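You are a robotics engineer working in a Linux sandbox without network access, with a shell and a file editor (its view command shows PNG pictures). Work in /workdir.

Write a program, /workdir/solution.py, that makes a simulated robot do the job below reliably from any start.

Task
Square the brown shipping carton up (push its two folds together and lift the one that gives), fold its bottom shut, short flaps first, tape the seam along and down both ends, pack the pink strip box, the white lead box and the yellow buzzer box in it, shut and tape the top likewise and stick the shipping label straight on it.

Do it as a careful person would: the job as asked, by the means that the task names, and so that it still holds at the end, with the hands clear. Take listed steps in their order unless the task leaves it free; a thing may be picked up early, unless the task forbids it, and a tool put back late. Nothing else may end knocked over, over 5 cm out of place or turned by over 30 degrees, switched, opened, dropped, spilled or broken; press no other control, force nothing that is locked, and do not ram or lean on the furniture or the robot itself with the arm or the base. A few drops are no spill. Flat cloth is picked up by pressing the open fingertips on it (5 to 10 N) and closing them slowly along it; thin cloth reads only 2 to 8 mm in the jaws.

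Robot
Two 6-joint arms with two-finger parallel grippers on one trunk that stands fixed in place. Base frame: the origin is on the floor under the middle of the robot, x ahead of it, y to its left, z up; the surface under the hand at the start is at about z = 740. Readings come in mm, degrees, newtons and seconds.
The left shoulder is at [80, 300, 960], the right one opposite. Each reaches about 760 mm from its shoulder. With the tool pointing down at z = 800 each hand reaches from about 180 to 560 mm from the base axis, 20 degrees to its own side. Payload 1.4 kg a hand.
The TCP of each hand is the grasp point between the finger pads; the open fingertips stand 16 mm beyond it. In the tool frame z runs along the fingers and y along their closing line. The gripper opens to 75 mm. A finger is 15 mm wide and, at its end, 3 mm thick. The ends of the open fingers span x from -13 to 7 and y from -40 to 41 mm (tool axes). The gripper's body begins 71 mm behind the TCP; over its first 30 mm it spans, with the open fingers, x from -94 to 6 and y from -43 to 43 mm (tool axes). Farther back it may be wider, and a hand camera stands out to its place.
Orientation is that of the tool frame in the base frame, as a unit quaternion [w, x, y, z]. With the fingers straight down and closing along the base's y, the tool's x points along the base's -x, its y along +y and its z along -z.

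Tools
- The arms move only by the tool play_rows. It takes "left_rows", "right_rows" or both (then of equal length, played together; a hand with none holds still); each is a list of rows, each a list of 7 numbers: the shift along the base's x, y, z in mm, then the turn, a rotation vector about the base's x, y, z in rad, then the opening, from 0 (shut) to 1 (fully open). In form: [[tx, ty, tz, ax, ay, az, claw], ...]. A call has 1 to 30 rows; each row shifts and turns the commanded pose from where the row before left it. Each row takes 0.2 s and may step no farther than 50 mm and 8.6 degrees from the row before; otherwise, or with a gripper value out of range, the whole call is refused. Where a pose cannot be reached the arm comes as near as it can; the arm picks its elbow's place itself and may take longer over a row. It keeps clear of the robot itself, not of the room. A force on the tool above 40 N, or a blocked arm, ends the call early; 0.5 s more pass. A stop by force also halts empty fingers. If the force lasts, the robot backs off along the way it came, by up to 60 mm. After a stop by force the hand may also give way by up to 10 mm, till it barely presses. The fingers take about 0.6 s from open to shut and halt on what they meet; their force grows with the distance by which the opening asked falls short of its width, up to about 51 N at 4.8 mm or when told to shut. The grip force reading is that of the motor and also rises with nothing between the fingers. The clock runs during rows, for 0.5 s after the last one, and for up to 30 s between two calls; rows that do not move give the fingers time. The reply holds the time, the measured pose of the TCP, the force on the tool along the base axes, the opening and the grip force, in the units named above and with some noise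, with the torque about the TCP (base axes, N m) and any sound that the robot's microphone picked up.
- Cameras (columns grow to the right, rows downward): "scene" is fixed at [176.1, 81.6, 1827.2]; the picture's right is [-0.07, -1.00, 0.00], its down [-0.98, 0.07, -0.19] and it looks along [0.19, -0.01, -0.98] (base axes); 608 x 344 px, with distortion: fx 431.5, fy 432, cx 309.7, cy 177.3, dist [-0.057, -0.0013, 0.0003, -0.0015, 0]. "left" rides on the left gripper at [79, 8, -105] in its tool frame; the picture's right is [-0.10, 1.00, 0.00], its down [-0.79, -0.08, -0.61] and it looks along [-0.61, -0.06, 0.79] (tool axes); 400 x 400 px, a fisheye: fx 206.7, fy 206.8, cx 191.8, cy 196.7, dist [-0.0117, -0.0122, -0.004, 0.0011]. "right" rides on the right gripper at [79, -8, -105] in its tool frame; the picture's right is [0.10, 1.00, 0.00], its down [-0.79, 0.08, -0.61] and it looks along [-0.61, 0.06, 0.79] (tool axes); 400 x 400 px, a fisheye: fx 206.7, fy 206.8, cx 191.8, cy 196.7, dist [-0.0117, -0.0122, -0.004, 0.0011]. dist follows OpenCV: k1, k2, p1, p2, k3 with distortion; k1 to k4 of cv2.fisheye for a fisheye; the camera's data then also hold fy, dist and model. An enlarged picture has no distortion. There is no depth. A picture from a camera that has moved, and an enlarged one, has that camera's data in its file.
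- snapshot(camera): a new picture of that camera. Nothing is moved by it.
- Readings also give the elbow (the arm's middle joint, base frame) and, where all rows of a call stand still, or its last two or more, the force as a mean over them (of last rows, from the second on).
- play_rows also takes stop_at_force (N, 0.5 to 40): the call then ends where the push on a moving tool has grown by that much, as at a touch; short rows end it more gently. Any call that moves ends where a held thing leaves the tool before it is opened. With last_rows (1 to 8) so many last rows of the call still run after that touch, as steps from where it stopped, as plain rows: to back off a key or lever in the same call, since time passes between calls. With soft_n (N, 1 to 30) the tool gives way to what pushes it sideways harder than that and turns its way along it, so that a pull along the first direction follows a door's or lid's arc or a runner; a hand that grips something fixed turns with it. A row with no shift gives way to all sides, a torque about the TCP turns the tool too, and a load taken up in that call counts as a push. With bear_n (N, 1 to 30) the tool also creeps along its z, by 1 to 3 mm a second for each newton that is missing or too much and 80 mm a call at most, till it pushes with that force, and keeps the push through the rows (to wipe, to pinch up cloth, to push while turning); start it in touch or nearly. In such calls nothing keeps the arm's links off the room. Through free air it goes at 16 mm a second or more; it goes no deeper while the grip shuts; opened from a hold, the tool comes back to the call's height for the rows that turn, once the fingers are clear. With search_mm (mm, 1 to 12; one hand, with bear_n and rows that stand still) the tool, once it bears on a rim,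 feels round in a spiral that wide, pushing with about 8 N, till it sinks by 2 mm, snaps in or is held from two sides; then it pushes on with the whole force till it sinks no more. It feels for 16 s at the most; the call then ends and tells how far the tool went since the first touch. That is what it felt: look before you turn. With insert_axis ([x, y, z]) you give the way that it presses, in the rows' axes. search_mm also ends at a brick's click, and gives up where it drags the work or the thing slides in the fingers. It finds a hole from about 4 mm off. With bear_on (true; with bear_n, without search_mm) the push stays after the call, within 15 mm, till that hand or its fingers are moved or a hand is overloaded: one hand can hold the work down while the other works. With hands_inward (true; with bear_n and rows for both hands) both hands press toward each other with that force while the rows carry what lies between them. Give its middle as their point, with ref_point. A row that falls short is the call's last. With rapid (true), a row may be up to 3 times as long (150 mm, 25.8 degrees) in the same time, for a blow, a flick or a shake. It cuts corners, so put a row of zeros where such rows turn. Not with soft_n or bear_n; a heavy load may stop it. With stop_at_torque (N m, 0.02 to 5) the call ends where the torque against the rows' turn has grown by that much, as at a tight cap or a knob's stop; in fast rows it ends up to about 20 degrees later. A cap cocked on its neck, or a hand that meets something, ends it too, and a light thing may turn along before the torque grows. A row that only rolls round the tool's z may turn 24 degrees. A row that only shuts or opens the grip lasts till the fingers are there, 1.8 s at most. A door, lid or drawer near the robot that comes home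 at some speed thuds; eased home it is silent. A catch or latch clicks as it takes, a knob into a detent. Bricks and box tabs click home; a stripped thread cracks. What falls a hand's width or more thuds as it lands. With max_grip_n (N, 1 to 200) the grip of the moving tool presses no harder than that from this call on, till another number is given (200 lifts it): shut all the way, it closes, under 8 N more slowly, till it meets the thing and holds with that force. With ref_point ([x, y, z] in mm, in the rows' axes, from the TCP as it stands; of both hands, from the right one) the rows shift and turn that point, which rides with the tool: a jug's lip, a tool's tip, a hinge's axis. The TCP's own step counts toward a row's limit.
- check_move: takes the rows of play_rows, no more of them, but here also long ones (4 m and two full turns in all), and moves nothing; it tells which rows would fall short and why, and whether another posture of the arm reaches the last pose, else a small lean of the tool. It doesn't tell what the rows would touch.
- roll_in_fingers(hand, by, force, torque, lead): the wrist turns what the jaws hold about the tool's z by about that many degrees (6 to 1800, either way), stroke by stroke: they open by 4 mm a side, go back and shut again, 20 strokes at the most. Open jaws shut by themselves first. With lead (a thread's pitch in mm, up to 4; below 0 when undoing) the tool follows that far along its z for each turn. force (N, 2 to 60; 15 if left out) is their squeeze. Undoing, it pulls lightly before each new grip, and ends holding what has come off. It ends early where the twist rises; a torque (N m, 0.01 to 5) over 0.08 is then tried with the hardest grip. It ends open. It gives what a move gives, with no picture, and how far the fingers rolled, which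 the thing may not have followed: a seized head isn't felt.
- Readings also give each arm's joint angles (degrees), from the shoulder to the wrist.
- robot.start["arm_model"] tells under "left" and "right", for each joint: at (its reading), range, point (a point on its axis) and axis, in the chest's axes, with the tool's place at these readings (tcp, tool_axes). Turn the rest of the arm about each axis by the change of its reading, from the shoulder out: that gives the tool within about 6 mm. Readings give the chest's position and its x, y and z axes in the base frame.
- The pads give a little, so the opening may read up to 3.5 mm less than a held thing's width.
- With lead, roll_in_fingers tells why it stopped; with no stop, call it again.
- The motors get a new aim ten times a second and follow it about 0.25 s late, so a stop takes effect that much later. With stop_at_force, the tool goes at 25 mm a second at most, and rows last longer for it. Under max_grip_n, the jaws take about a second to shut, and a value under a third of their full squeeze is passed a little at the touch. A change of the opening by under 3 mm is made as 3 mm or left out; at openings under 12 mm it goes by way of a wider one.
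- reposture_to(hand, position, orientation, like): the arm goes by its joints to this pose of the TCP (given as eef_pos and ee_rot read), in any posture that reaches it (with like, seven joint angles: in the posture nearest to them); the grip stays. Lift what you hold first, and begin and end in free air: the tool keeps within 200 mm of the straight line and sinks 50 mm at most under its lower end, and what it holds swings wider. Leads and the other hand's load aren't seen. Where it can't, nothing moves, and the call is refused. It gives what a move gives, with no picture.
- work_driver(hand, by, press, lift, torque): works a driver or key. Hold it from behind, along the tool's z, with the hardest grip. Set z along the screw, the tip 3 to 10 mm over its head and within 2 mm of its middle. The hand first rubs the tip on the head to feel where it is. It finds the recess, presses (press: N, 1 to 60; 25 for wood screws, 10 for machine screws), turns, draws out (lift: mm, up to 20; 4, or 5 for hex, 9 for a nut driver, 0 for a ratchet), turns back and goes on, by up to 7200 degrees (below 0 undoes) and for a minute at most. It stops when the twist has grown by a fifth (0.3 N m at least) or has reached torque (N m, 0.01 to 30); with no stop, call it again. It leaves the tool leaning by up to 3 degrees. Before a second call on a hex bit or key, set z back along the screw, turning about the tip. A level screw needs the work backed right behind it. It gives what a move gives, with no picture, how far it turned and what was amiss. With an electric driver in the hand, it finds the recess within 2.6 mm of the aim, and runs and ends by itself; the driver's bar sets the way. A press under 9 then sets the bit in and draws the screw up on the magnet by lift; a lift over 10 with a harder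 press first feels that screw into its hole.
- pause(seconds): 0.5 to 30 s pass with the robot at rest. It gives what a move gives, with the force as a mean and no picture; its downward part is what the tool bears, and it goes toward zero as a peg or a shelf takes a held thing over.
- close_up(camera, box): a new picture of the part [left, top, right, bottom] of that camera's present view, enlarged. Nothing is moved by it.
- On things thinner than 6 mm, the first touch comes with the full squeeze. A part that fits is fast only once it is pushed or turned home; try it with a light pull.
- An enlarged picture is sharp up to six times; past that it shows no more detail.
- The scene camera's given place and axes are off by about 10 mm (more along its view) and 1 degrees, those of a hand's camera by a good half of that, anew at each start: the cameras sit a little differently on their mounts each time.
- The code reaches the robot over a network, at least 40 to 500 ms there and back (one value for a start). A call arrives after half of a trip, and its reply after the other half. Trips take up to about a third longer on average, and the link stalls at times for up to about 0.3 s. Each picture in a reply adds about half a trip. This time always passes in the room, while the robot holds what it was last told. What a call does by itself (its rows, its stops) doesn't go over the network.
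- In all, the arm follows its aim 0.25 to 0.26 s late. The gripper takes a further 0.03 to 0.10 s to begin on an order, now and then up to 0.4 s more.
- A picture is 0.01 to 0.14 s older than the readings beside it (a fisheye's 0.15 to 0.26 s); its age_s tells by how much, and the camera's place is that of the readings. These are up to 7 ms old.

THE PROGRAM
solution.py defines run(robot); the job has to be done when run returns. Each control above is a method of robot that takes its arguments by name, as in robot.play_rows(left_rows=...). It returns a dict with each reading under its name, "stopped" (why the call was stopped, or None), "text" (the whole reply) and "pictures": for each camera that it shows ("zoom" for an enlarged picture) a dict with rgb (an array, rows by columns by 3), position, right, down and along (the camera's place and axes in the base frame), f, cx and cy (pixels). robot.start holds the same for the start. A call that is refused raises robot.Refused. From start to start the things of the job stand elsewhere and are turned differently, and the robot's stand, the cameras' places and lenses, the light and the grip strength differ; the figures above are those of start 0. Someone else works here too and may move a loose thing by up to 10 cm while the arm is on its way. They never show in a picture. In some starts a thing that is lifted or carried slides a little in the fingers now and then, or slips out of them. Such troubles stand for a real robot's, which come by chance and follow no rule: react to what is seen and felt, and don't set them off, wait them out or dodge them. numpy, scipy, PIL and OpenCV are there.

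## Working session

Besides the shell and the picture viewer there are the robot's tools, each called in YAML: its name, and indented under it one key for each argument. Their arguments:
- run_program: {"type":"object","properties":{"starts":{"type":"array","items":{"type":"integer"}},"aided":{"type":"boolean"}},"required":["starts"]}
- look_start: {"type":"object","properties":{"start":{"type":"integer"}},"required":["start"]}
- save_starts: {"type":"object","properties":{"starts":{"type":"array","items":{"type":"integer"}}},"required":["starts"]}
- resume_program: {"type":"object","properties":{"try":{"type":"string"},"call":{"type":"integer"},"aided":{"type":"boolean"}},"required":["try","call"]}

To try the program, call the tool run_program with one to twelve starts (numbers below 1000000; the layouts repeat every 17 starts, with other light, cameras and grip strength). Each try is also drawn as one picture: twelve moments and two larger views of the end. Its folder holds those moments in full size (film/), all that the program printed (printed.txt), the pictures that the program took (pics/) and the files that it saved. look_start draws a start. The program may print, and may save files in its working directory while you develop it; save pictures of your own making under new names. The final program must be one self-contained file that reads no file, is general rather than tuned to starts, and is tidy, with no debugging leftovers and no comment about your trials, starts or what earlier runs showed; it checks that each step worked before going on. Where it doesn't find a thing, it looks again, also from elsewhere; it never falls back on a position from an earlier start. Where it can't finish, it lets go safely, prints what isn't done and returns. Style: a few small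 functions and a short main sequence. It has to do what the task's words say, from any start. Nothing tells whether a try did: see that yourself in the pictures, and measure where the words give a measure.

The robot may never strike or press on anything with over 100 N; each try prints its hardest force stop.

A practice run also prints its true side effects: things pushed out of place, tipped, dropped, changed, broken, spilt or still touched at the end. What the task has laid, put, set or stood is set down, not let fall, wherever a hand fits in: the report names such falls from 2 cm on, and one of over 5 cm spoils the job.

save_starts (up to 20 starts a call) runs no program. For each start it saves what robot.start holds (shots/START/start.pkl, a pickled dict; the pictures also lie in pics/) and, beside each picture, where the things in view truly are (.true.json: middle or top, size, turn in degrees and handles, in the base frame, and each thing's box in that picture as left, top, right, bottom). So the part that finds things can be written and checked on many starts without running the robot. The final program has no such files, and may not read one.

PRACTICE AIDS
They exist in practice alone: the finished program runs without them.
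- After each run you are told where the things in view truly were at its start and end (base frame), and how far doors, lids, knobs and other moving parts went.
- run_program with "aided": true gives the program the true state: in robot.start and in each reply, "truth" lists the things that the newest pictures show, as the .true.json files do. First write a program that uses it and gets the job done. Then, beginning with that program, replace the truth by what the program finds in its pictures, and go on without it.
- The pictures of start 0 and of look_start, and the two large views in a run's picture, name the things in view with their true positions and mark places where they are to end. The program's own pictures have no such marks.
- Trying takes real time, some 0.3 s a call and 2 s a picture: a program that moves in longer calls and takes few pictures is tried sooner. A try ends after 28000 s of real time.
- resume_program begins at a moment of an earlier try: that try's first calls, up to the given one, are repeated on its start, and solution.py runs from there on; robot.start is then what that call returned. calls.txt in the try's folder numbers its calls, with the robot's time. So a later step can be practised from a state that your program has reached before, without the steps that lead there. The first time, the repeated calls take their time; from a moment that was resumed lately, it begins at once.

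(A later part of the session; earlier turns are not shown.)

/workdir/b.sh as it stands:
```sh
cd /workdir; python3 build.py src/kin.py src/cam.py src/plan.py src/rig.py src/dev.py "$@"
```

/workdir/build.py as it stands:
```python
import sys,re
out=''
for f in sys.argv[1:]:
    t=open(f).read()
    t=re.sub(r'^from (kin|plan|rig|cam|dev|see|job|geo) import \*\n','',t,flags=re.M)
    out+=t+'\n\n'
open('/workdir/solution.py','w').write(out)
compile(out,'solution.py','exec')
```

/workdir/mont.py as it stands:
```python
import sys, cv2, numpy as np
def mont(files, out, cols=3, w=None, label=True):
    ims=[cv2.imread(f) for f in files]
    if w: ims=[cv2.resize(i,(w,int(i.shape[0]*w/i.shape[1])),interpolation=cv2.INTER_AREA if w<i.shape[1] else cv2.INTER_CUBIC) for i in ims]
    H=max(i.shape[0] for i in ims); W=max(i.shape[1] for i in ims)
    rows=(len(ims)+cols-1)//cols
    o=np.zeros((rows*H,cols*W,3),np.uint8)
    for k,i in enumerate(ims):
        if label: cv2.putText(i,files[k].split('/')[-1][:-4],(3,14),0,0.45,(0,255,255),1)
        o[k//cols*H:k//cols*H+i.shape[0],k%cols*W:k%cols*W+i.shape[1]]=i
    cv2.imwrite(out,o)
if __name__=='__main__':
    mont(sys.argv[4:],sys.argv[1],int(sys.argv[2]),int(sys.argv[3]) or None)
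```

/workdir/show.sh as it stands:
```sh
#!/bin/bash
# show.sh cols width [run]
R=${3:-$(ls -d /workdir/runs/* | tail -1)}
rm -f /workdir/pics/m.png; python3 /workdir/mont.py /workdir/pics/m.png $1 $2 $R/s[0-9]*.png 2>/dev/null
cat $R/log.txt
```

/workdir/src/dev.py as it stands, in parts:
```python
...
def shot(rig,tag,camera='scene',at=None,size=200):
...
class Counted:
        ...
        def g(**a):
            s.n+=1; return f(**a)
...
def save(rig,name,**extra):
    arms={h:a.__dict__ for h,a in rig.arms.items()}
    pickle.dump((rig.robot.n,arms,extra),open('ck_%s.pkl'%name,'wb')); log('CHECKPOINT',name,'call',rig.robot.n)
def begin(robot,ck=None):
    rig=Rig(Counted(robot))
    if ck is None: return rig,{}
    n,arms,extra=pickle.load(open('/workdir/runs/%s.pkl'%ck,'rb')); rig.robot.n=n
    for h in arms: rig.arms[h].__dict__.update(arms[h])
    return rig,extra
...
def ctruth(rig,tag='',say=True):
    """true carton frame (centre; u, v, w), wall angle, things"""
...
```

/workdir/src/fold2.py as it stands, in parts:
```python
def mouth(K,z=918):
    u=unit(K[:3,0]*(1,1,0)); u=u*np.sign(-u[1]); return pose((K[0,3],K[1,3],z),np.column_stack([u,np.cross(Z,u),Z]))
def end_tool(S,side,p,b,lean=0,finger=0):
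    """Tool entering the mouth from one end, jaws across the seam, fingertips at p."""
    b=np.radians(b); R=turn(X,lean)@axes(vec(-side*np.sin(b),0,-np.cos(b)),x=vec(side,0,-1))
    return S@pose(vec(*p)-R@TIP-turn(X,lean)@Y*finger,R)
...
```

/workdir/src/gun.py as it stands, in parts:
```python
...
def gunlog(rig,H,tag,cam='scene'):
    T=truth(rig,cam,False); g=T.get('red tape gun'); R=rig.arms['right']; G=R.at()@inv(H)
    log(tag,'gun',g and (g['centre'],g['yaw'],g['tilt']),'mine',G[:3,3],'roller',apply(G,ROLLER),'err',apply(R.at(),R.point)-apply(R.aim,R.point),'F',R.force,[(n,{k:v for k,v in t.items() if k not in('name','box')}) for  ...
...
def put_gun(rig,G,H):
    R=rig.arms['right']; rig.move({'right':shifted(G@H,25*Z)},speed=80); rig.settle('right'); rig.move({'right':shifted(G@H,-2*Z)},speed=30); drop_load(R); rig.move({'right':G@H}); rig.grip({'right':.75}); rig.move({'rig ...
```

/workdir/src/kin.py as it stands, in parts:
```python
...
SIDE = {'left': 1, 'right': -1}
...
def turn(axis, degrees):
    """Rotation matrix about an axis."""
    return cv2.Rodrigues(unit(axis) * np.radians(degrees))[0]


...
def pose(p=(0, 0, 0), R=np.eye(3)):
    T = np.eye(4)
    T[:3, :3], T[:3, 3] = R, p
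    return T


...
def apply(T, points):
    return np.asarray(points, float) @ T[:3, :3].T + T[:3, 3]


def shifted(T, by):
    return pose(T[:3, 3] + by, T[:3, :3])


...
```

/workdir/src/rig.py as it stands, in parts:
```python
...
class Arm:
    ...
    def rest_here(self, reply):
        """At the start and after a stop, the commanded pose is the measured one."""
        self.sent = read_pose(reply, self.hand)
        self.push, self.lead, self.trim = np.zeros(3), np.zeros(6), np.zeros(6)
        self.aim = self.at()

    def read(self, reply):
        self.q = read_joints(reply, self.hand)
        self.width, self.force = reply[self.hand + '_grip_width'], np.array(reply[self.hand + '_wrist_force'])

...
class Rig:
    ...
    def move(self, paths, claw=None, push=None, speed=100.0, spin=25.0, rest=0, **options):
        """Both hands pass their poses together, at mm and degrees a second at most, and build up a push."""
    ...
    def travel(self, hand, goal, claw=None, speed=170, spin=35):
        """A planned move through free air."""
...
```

resume_program:
  try: "070_start0"
  call: 213
  aided: true

```text
start 0: the program ran to its end; ended at 304 s after 39 calls; force stops 0; side effects: tape gun is still touched; picture: runs/071_start0/film.png
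truly, at the start (base frame, mm): pink strip box middle [420.0, 270.0, 758.0], turned 171.0 degrees; brown shipping carton inside top [348.0, 84.0, 818.0], turned -87.0 degrees; white lead box middle [317.0, 406.0, 759.0], turned -175.0 degrees; yellow buzzer box middle [477.0, 471.0, 757.0], turned 65.0 degrees; shipping label middle [613.0, -229.0, 815.0], turned -101.0 degrees; brown shipping carton back bottom flap middle [311.0, -68.0, 751.0], turned to 0.0 degrees (shut 90.0, open 0.0); brown shipping carton front bottom flap middle [303.0, 81.0, 742.0], turned to 0.0 degrees (shut 90.0, open 0.0); brown shipping carton left bottom flap middle [306.0, 117.0, 748.0], turned to 0.0 degrees (shut 90.0, open 0.0); brown shipping carton back wall middle [400.0, -64.0, 751.0], turned to 178.0 degrees (shut 90.0, open 0.0); brown shipping carton left wall middle [390.0, 121.0, 748.0], turned to 2.0 degrees (shut 90.0, open 0.0); brown shipping carton back top flap middle [489.0, -59.0, 751.0], turned to 0.0 degrees (shut 90.0, open 0.0); brown shipping carton front top flap middle [481.0, 91.0, 742.0], turned to 0.0 degrees (shut 90.0, open 0.0); brown shipping carton left top flap middle [475.0, 126.0, 748.0], turned to 0.0 degrees (shut 90.0, open 0.0)
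truly, at the end (base frame, mm): brown shipping carton middle [319.0, -87.0, 866.0], turned -82.0 degrees; pink strip box middle [420.0, 270.0, 758.0], turned 171.0 degrees; brown shipping carton inside top [395.0, -77.0, 911.0], turned -82.0 degrees; white lead box middle [317.0, 406.0, 759.0], turned -175.0 degrees; yellow buzzer box middle [477.0, 471.0, 757.0], turned 65.0 degrees; shipping label middle [613.0, -229.0, 815.0], turned -101.0 degrees; red tape gun middle [367.0, 150.0, 1014.0], turned -81.0 degrees; brown shipping carton left bottom flap middle [384.0, -7.0, 913.0], turned to 90.0 degrees (shut 90.0, open 0.0); brown shipping carton left wall middle [380.0, 31.0, 866.0], turned to 87.4 degrees (shut 90.0, open 0.0); brown shipping carton front bottom flap middle [357.0, -82.0, 917.0], turned to 90.3 degrees (shut 90.0, open 0.0); brown shipping carton back bottom flap middle [434.0, -78.0, 917.0], turned to 90.1 degrees (shut 90.0, open 0.0); brown shipping carton left top flap middle [380.0, 32.0, 782.0], turned to -1.1 degrees (shut 90.0, open 0.0); brown shipping carton back wall middle [472.0, -73.0, 866.0], turned to 92.6 degrees (shut 90.0, open 0.0); brown shipping carton right bottom flap middle [407.0, -153.0, 913.0], turned to 90.0 degrees (shut 90.0, open 0.0); brown shipping carton front top flap middle [319.0, -87.0, 778.0], turned to 0.3 degrees (shut 90.0, open 0.0); brown shipping carton back top flap middle [471.0, -73.0, 778.0], turned to 1.2 degrees (shut 90.0, open 0.0)
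truly, parts that move: brown shipping carton back bottom flap turns from 90 (shut) to 0 (open) degrees: 0 at the start, 0 to 90.3 on the way, 90.1 at the end; brown shipping carton front bottom flap turns from 90 (shut) to 0 (open) degrees: 0 at the start, 0 to 90.3 on the way, 90.3 at the end; brown shipping carton left bottom flap turns from 90 (shut) to 0 (open) degrees: 0 at the start, 0 to 90 on the way, 90 at the end; brown shipping carton back wall turns from 90 (shut) to 0 (open) degrees: 178 at the start, 92.6 to 178 on the way, 92.6 at the end; brown shipping carton left wall turns from 90 (shut) to 0 (open) degrees: 2 at the start, 2 to 87.4 on the way, 87.4 at the end; brown shipping carton back top flap turns from 90 (shut) to 0 (open) degrees: 0 at the start, 0 to 1.2 on the way, 1.2 at the end; brown shipping carton front top flap turns from 90 (shut) to 0 (open) degrees: 0 at the start, -0.9 to 0.3 on the way, 0.3 at the end; brown shipping carton left top flap turns from 90 (shut) to 0 (open) degrees: 0 at the start, -1.2 to 0 on the way, -1.1 at the end
```

```bash
cd /workdir; ./show.sh 3 500
```

```text
   left off th=87 bB=90 fB=90 lB=90 lT=-1 rB=90 | c [394.  -41.3 866.3] yaw -83.3 uz -0.00 v [-0.  0. -1.] 
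end gun ([377.0, 67.0, 1079.0], -83.0, 90) mine [ 381.4   66.7 1082. ] roller [382.3  47.9 933. ] err [ -0.  -10.2   2. ] F [-0.7 -5.3  3.8] [] ['heard: rip']
    th=87 bB=90 fB=90 lB=90 lT=-1 rB=90 | c [392.5 -41.5 866.3] yaw -83.5 uz -0.00 v [ 0.  0. -1.] 
edge gun ([364.0, 170.0, 1043.0], -85.0, 91) mine [ 369.1  171.9 1046. ] roller [377.3  73.7 932.6] err [-2.2 -9.2 14.6] F [-1.6 -5.8 -3.8] [] []
    th=87 bB=90 fB=90 lB=90 lT=-1 rB=90 | c [392.6 -41.5 866.3] yaw -83.5 uz 0.00 v [ 0. -0. -1.] 
down gun ([364.0, 165.0, 969.0], -87.0, 91) mine [368.4 167.3 971.6] roller [374.2  72.4 855.3] err [ -5.3 -10.4  12.3] F [ 0.1 -2.4 -0.2] [] []
    th=87 bB=90 fB=90 lB=90 lT=-1 rB=90 | c [393.5 -55.  866.3] yaw -83.0 uz 0.00 v [ 0. -0. -1.] 
CHECKPOINT down call 233
tilt -45 gun ([368.0, 141.0, 970.0], -85.0, 90) mine [375.6 140.7 972.7] roller [380.9  70.4 840.1] err [  1.3 -12.5  -2.9] F [ 1.5  6.2 -6.8] [] []
    th=87 bB=90 bT=1 fB=90 lB=90 lT=-1 rB=90 | c [393.6 -59.7 866.4] yaw -82.9 uz 0.00 v [ 0. -0. -1.] 
tilt -32 gun ([370.0, 116.0, 981.0], -85.0, 90) mine [377.9 115.2 984.6] roller [380.5  74.  840.2] err [  1.6 -14.8  -2.8] F [ 1.4  6.5 -5.4] [] []
    th=87 bB=90 bT=1 fB=90 lB=90 lT=-1 rB=90 | c [394.5 -64.  866.4] yaw -82.4 uz 0.00 v [ 0. -0. -1.] 
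tilt -20 gun ([373.0, 92.0, 985.0], -85.0, 90) mine [380.1  90.3 988.7] roller [380.   80.8 838.8] err [  1.9 -14.   -4.2] F [ 1.8  6.  -5.1] [] []
    th=87 bB=90 bT=1 fB=90 lB=90 lT=-1 rB=90 | c [395.5 -80.  866.4] yaw -82.1 uz 0.00 v [-0. -0. -1.] 
pull gun ([371.0, 108.0, 974.0], -82.0, 90) mine [375.4 107.4 977.1] roller [376.2 107.4 826.9] err [-0.4 -0.3  3.9] F [-0.9 -6.4 -3.1] [] ['heard: snap']
    th=87 bB=90 bT=1 fB=90 lB=90 lT=-1 rB=90 | c [395.5 -80.  866.4] yaw -82.1 uz 0.00 v [-0. -0. -1.] 
away gun ([367.0, 151.0, 1014.0], -81.0, 91) mine [ 371.9  150.5 1018.7] roller [373.8 156.4 868.5] err [ 1.7  8.9 10.5] F [-2.  -6.9 -4.9] [] []
    th=87 bB=90 bT=1 fB=90 lB=90 lT=-1 rB=90 | c [395.5 -80.  866.4] yaw -82.1 uz 0.00 v [-0. -0. -1.] 
```

View /workdir/pics/m.png

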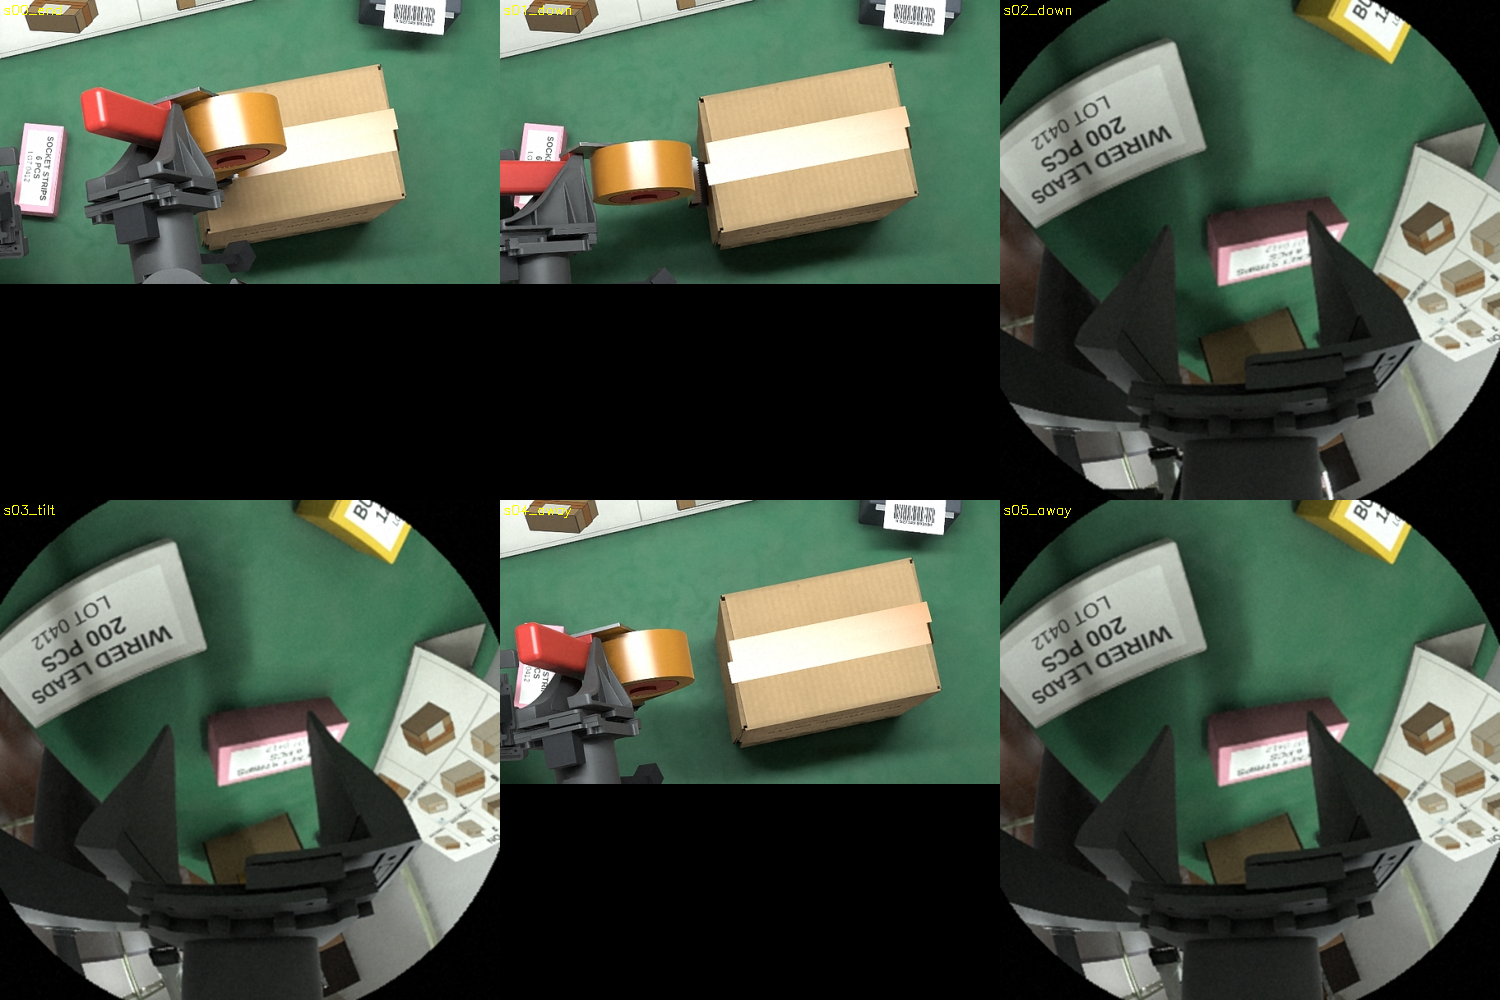

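```bash
cd /workdir; cat > src/e25.py <<'E'
def run(robot):
    rig,ex=begin(robot,'070_start0/ck_half'); S,H=ex['S'],ex['H']; L,R=rig.arms['left'],rig.arms['right']; rig.robot.n=252
    for a in (L,R): a.read(robot.start); a.rest_here(robot.start)
    K,th,T=ctruth(rig); S=mouth(K)
    rig.move({'right':shifted(R.aim,110*Z)})
    G2=pose((375,-390,769),turn(Z,58)); rig.travel('right',shifted(G2@H,70*Z)); put_gun(rig,G2,H); g=gunlog(rig,H,'put','right'); G2=pose(g['centre'],turn(Z,g['yaw'])); rig.blocks['gun']=(G2,(160,70,32))
    for h in SIDE:
        s=-SIDE[h]; rig.travel(h,end_tool(S,s,(s*150,0,15),25),1); shot(rig,h,h,at=apply(S,(s*112,0,-50)),size=90)
    K,th,T=ctruth(rig); save(rig,'taped',S=mouth(K),G=G2)
E
./b.sh src/fold2.py src/fold3.py src/gun.py src/e25.py; tail -3 runs/071_start0/calls.txt
```

```text
250 303.9 s snapshot
251 304.1 s close_up
252 304.2 s snapshot
```

resume_program:
  try: "071_start0"
  call: 252
  aided: true

```text
start 0: the program ran to its end; ended at 336 s after 21 calls; force stops 0; side effects: none; picture: runs/072_start0/film.png
truly, at the start (base frame, mm): pink strip box middle [420.0, 270.0, 758.0], turned 171.0 degrees; brown shipping carton inside top [348.0, 84.0, 818.0], turned -87.0 degrees; white lead box middle [317.0, 406.0, 759.0], turned -175.0 degrees; yellow buzzer box middle [477.0, 471.0, 757.0], turned 65.0 degrees; shipping label middle [613.0, -229.0, 815.0], turned -101.0 degrees; brown shipping carton back bottom flap middle [311.0, -68.0, 751.0], turned to 0.0 degrees (shut 90.0, open 0.0); brown shipping carton front bottom flap middle [303.0, 81.0, 742.0], turned to 0.0 degrees (shut 90.0, open 0.0); brown shipping carton left bottom flap middle [306.0, 117.0, 748.0], turned to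 0.0 degrees (shut 90.0, open 0.0); brown shipping carton back wall middle [400.0, -64.0, 751.0], turned to 178.0 degrees (shut 90.0, open 0.0); brown shipping carton left wall middle [390.0, 121.0, 748.0], turned to 2.0 degrees (shut 90.0, open 0.0); brown shipping carton back top flap middle [489.0, -59.0, 751.0], turned to 0.0 degrees (shut 90.0, open 0.0); brown shipping carton front top flap middle [481.0, 91.0, 742.0], turned to 0.0 degrees (shut 90.0, open 0.0); brown shipping carton left top flap middle [475.0, 126.0, 748.0], turned to 0.0 degrees (shut 90.0, open 0.0)
truly, at the end (base frame, mm): brown shipping carton middle [319.0, -87.0, 866.0], turned -82.0 degrees; pink strip box middle [420.0, 270.0, 758.0], turned 171.0 degrees; brown shipping carton inside top [395.0, -77.0, 911.0], turned -82.0 degrees; white lead box middle [317.0, 406.0, 759.0], turned -175.0 degrees; yellow buzzer box middle [477.0, 471.0, 757.0], turned 65.0 degrees; shipping label middle [613.0, -229.0, 815.0], turned -101.0 degrees; brown shipping carton left wall middle [380.0, 31.0, 866.0], turned to 87.4 degrees (shut 90.0, open 0.0); brown shipping carton right bottom flap middle [407.0, -153.0, 913.0], turned to 90.0 degrees (shut 90.0, open 0.0); brown shipping carton left bottom flap middle [384.0, -7.0, 913.0], turned to 90.0 degrees (shut 90.0, open 0.0); brown shipping carton right wall middle [411.0, -191.0, 866.0], turned to 87.4 degrees (shut 90.0, open 0.0); brown shipping carton back bottom flap middle [434.0, -78.0, 917.0], turned to 90.1 degrees (shut 90.0, open 0.0); brown shipping carton front bottom flap middle [357.0, -82.0, 917.0], turned to 90.3 degrees (shut 90.0, open 0.0); brown shipping carton left top flap middle [380.0, 32.0, 782.0], turned to -1.1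 degrees (shut 90.0, open 0.0); brown shipping carton right top flap middle [411.0, -191.0, 782.0], turned to -0.0 degrees (shut 90.0, open 0.0); brown shipping carton back wall middle [472.0, -73.0, 866.0], turned to 92.6 degrees (shut 90.0, open 0.0); red tape gun middle [396.0, -394.0, 769.0], turned 59.0 degrees
truly, parts that move: brown shipping carton back bottom flap turns from 90 (shut) to 0 (open) degrees: 0 at the start, 0 to 90.3 on the way, 90.1 at the end; brown shipping carton front bottom flap turns from 90 (shut) to 0 (open) degrees: 0 at the start, 0 to 90.3 on the way, 90.3 at the end; brown shipping carton left bottom flap turns from 90 (shut) to 0 (open) degrees: 0 at the start, 0 to 90 on the way, 90 at the end; brown shipping carton back wall turns from 90 (shut) to 0 (open) degrees: 178 at the start, 92.6 to 178 on the way, 92.6 at the end; brown shipping carton left wall turns from 90 (shut) to 0 (open) degrees: 2 at the start, 2 to 87.4 on the way, 87.4 at the end; brown shipping carton back top flap turns from 90 (shut) to 0 (open) degrees: 0 at the start, 0 to 1.2 on the way, 1.2 at the end; brown shipping carton front top flap turns from 90 (shut) to 0 (open) degrees: 0 at the start, -0.9 to 0.3 on the way, 0.3 at the end; brown shipping carton left top flap turns from 90 (shut) to 0 (open) degrees: 0 at the start, -1.2 to 0 on the way, -1.1 at the end
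```

```bash
cd /workdir; ./show.sh 2 500
```

```text
    th=87 bB=90 bT=1 fB=90 lB=90 lT=-1 rB=90 | c [395.5 -80.  866.4] yaw -82.1 uz 0.00 v [-0. -0. -1.] 
put gun ([396.0, -394.0, 769.0], 59.0, 0) mine [ 374.1 -393.5  855.7] roller [ 495.2 -304.9  850.3] err [-2.4 -3.8 13.1] F [ 0.2  0.2 -1.9] [] []
    th=87 bB=90 fB=90 lB=90 lT=-1 rB=90 | c [395.5 -80.  866.3] yaw -82.1 uz 0.00 v [-0. -0. -1.] 
CHECKPOINT taped call 273
```

View /workdir/pics/m.png

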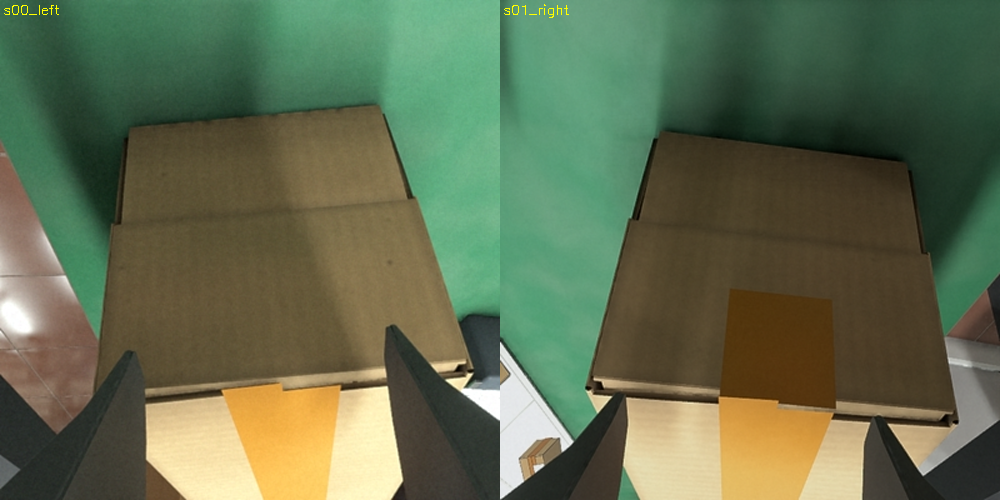

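```bash
cd /workdir && ls && wc -l src/*.py && cat b.sh show.sh && cat src/kin.py src/cam.py src/plan.py
```

```text
b.sh
build.py
cal3.py
cal4.py
calfit.py
calfit2.py
layouts.py
lib.py
mont.py
pics
runs
shots
show.sh
solution.py
src
start0
t1.py
t2.py
t3.py
   46 src/cam.py
   92 src/dev.py
   15 src/e10.py
   18 src/e11.py
   23 src/e12.py
   16 src/e13.py
    5 src/e14.py
   11 src/e15.py
   16 src/e16.py
   13 src/e17.py
   15 src/e18.py
    8 src/e19.py
    7 src/e20.py
    6 src/e21.py
    3 src/e22.py
    8 src/e23.py
   15 src/e24.py
    9 src/e25.py
   20 src/e8.py
   10 src/e9.py
   39 src/exp1.py
   21 src/exp2.py
   12 src/exp3.py
   22 src/exp4.py
    2 src/exp5.py
   15 src/exp6.py
   24 src/exp7.py
   31 src/fold.py
   50 src/fold2.py
   29 src/fold3.py
   19 src/gun.py
  118 src/kin.py
   63 src/plan.py
  199 src/rig.py
   18 src/sq.py
   19 src/stand.py
   46 src/tip.py
 1083 total
cd /workdir; python3 build.py src/kin.py src/cam.py src/plan.py src/rig.py src/dev.py "$@"
#!/bin/bash
# show.sh cols width [run]
R=${3:-$(ls -d /workdir/runs/* | tail -1)}
rm -f /workdir/pics/m.png; python3 /workdir/mont.py /workdir/pics/m.png $1 $2 $R/s[0-9]*.png 2>/dev/null
cat $R/log.txt
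import re
import numpy as np
import cv2
from scipy.optimize import least_squares
from scipy.spatial.transform import Rotation

X, Y, Z = np.eye(3)
SIDE = {'left': 1, 'right': -1}
DOWN = np.diag([-1.0, 1.0, -1.0])
JOINT_LOW = np.array([-140, -88, 16, -88, -88, -118.0])
JOINT_HIGH = np.array([140, 118, 175, 88, 88, 118.0])
WRIST_IN_TOOL = np.array([-44.0, 0.0, -166.3])
UPPER_ARM, FOREARM, FOREARM_BEND, WRIST_LINK = 264.0, 252.25, np.radians(13.77), 74.0


def vec(*values):
    return np.array(values, float)


def unit(v):
    return np.asarray(v, float) / np.linalg.norm(v)


def turn(axis, degrees):
    """Rotation matrix about an axis."""
    return cv2.Rodrigues(unit(axis) * np.radians(degrees))[0]


def rotvec(R):
    return Rotation.from_matrix(R).as_rotvec()


def pose(p=(0, 0, 0), R=np.eye(3)):
    T = np.eye(4)
    T[:3, :3], T[:3, 3] = R, p
    return T


def inv(T):
    return pose(-T[:3, :3].T @ T[:3, 3], T[:3, :3].T)


def apply(T, points):
    return np.asarray(points, float) @ T[:3, :3].T + T[:3, 3]


def shifted(T, by):
    return pose(T[:3, 3] + by, T[:3, :3])


def about(point, axis, degrees):
    """Motion that turns about a line through a point."""
    R = turn(axis, degrees)
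    return pose(point - R @ point, R)


def axes(z, x=None, y=None):
    """Tool orientation from the finger direction z and roughly one more axis."""
    z = unit(z)
    y = unit(np.cross(z, x)) if y is None else unit(y - z * np.dot(y, z))
    return np.column_stack([np.cross(y, z), y, z])


def blend(A, B, s):
    R = cv2.Rodrigues(s * rotvec(B[:3, :3] @ A[:3, :3].T))[0] @ A[:3, :3]
    return pose(A[:3, 3] + s * (B[:3, 3] - A[:3, 3]), R)


def gap(A, B):
    """Distance in mm and angle in degrees between two poses."""
    return np.linalg.norm(A[:3, 3] - B[:3, 3]), np.degrees(np.linalg.norm(rotvec(B[:3, :3] @ A[:3, :3].T)))


def arm_base(hand):
    return vec(60, 300 * SIDE[hand], 960)


def chain(hand, q):
    """Tool pose, joint points and joint axes for the joint angles q (degrees)."""
    slew = turn(Z, q[0])
    out, across = slew @ X, slew @ Y
    lean = np.radians([q[1], q[1] + q[2], q[1] + q[2] + q[3]]) - [0, FOREARM_BEND, 0]
    points = [arm_base(hand), arm_base(hand) + 20 * out]
    for length, a in zip((UPPER_ARM, FOREARM, WRIST_LINK), lean):
        points.append(points[-1] + length * (np.sin(a) * out + np.cos(a) * Z))
    pitched = slew @ turn(Y, q[1] + q[2] + q[3] - 180)
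    R = pitched @ turn(X, q[4]) @ DOWN @ turn(Z, q[5])
    T = pose(points[-1] - R @ WRIST_IN_TOOL, R)
    return T, np.array(points + points[-1:]), np.array([Z, across, across, across, pitched @ X, R[:, 2]])


def joints_for(hand, T):
    """Joint angles (degrees) of a tool pose, and how many degrees they keep from their ends."""
    R = T[:3, :3]
    wrist = apply(T, WRIST_IN_TOOL) - arm_base(hand)
    slew = np.arctan2(wrist[1], wrist[0])
    out, across = vec(np.cos(slew), np.sin(slew), 0), vec(-np.sin(slew), np.cos(slew), 0)
    swing = np.arcsin(np.clip(R[:, 2] @ across, -1, 1))
    pitch = np.arctan2(R[:, 2] @ out, R[2, 2]) % (2 * np.pi)
    r, z = wrist @ out - 20 - WRIST_LINK * np.sin(pitch), wrist[2] - WRIST_LINK * np.cos(pitch)
    c = (r * r + z * z - UPPER_ARM ** 2 - FOREARM ** 2) / (2 * UPPER_ARM * FOREARM)
    bend = np.arccos(np.clip(c, -1, 1))
    shoulder = np.arctan2(r, z) - np.arctan2(FOREARM * np.sin(bend), UPPER_ARM + FOREARM * np.cos(bend))
    elbow = bend + FOREARM_BEND
    hinge = -np.cos(pitch) * out + np.sin(pitch) * Z
    roll = np.arctan2(hinge @ R[:, 1], -hinge @ R[:, 0])
    q = np.degrees([slew, shoulder, elbow, pitch - shoulder - elbow, swing, roll])
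    return q, min((q - JOINT_LOW).min(), (JOINT_HIGH - q).min()) - 100 * max(0.0, c - 1)


def read_pose(reply, hand):
    w, x, y, z = reply[hand + '_ee_rot']
    return pose(reply[hand + '_eef_pos'], Rotation.from_quat([x, y, z, w]).as_matrix())


def read_joints(reply, hand):
    a, s = reply[hand + '_joint angles'], SIDE[hand]
    return vec(-s * a[0], a[1], a[3], a[4], s * (a[5] - 90), -s * a[6])
from kin import *


class View:
    """A picture with its lens and its pose T (camera to base frame)."""

    def __init__(self, picture):
        self.rgb = np.ascontiguousarray(picture['rgb'])
        u, _, vt = np.linalg.svd(np.column_stack([picture[k] for k in ('right', 'down', 'along')]))
        self.T = pose(picture['position'], u @ vt)
        self.f = vec(picture['f'], picture.get('fy', picture['f']))
        self.c = vec(picture['cx'], picture['cy'])
        self.model, self.dist = picture.get('model'), np.asarray(picture.get('dist', []), float)

    def project(self, points, T=None):
        """Pixels of points in the base frame; nan where the lens cannot see them."""
        p = apply(inv(self.T if T is None else T), points)
        side = np.maximum(np.hypot(p[..., 0], p[..., 1]), 1e-9)
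        angle, k = np.arctan2(side, p[..., 2]), self.dist
        if self.model == 'fisheye':
            a = angle ** 2
            r = angle * (1 + a * (k[0] + a * (k[1] + a * (k[2] + a * k[3]))))
            xy = p[..., :2] * np.where(angle < 1.25, r / side, np.nan)[..., None]
        else:
            xy = p[..., :2] / np.where(angle < 1.05, p[..., 2], np.nan)[..., None]
            if len(k):
                x, y = xy[..., 0], xy[..., 1]
                a = x * x + y * y
                g = 1 + a * (k[0] + a * (k[1] + a * k[4]))
                xy = np.stack([x * g + 2 * k[2] * x * y + k[3] * (a + 2 * x * x),
                               y * g + 2 * k[3] * x * y + k[2] * (a + 2 * y * y)], -1)
        return xy * self.f + self.c

    def rays(self, pixels):
        """Unit directions in the base frame through these pixels."""
        px = np.asarray(pixels, float).reshape(-1, 1, 2)
        K = np.array([[self.f[0], 0, self.c[0]], [0, self.f[1], self.c[1]], [0, 0, 1]])
        undo = cv2.fisheye.undistortPoints if self.model == 'fisheye' else cv2.undistortPoints
        xy = undo(px, K, self.dist if len(self.dist) else np.zeros(5)).reshape(-1, 2)
        d = np.column_stack([xy, np.ones(len(xy))]) @ self.T[:3, :3].T
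        return d / np.linalg.norm(d, axis=1, keepdims=True)

    def on_level(self, pixels, z):
        """Where the rays through these pixels meet the height z."""
        d = self.rays(pixels)
        return self.T[:3, 3] + d * ((z - self.T[2, 3]) / d[:, 2])[:, None]
from kin import *

TABLE = 740.0
FIXED = [(pose((0, 0, TABLE - 200)), (2000, 2000, 200)), (pose((0, 0, 672)), (160, 430, 200)),
         (pose((60, 300, 900)), (62, 62, 85)), (pose((60, -300, 900)), (62, 62, 85))]


def balls(hand, q, width, held=()):
    """Spheres (x, y, z, radius) that cover the hand, the forearm and what the hand holds."""
    T, points, _ = chain(hand, q)
    finger = [(-3, 2, 9, 8), (-7, 6, -12, 13), (-10, 12, -38, 17), (-38, 10, -45, 15), (-10, 24, -72, 20), (-72, 16, -72, 20)]
    own = [(x, s * (y + width / 2), z, r) for x, y, z, r in finger for s in (1, -1)]
    own += [(-20, 0, -98, 36), (-66, 0, -98, 34), (79, 8 * SIDE[hand], -105, 22), (38, 0, -118, 14), (-44, 0, -135, 36)]
    own = np.array(own + list(held), float)
    own[:, :3] = apply(T, own[:, :3])
    arm = [np.r_[points[4], 40]] + [np.r_[points[3] + s * (points[2] - points[3]), 40] for s in (0, 0.25, 0.5, 0.75, 1)]
    return np.vstack([own, arm])


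def clearance(spheres, blocks, others=None):
    """Least distance of spheres from blocks (pose, half sizes) and from other spheres."""
    least = np.inf
    for T, half in blocks:
        d = np.abs((spheres[:, :3] - T[:3, 3]) @ T[:3, :3]) - half
        least = min(least, (np.linalg.norm(d.clip(0), axis=1) + d.max(1).clip(None, 0) - spheres[:, 3]).min())
    if others is not None:
        apart = np.linalg.norm(spheres[:, None, :3] - others[:, :3], axis=2) - spheres[:, 3:] - others[:, 3]
        least = min(least, apart.min() - 10)
    return least


def plan_path(start, goal, shape, room, want=22.0):
    """Joint angles from start to goal that keep shape(q) clear by room(spheres), with as few bends as needed."""
    ends = [(shape(q), room(shape(q))) for q in (start, goal)]

    def steps(a, b):
        return np.linspace(a, b, int(np.abs(b - a).max() / 3) + 2)[1:]

    def slack(way, floor):
        least = 0.0
        for q in way[np.argsort(np.arange(len(way)) * 0.618 % 1)]:
            s = shape(q)
            need = min([want] + [free - 2 + 0.12 * np.abs(s - end).max() for end, free in ends])
            least = min(least, room(s) - need)
            if least <= floor:
                break
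        return least
    random = np.random.default_rng(0)
    high = vec((start[0] + goal[0]) / 2, -5, 80, 50, 0, (start[5] + goal[5]) / 2)
    best, score = None, -np.inf
    for k in range(500):
        shares = [(), (0.5,), (0.15, 0.85)][min(k, 1 + k % 2)]
        lift, wide = random.uniform(0, min(1, 0.15 + k / 60)), min(35, 4 + k / 6)
        vias = [start + s * (goal - start) for s in shares]
        vias = [np.clip(q + lift * (high - q) + random.normal(0, wide, 6) * (1, .6, .8, 1, 1, 1), JOINT_LOW + 6, JOINT_HIGH - 6) for q in vias]
        corners = [start] + vias + [goal]
        way = np.vstack([steps(a, b) for a, b in zip(corners, corners[1:])])
        free = slack(way, score)
        if free > score:
            best, score = way, free
        if score >= 0:
            break
    return best, score
```

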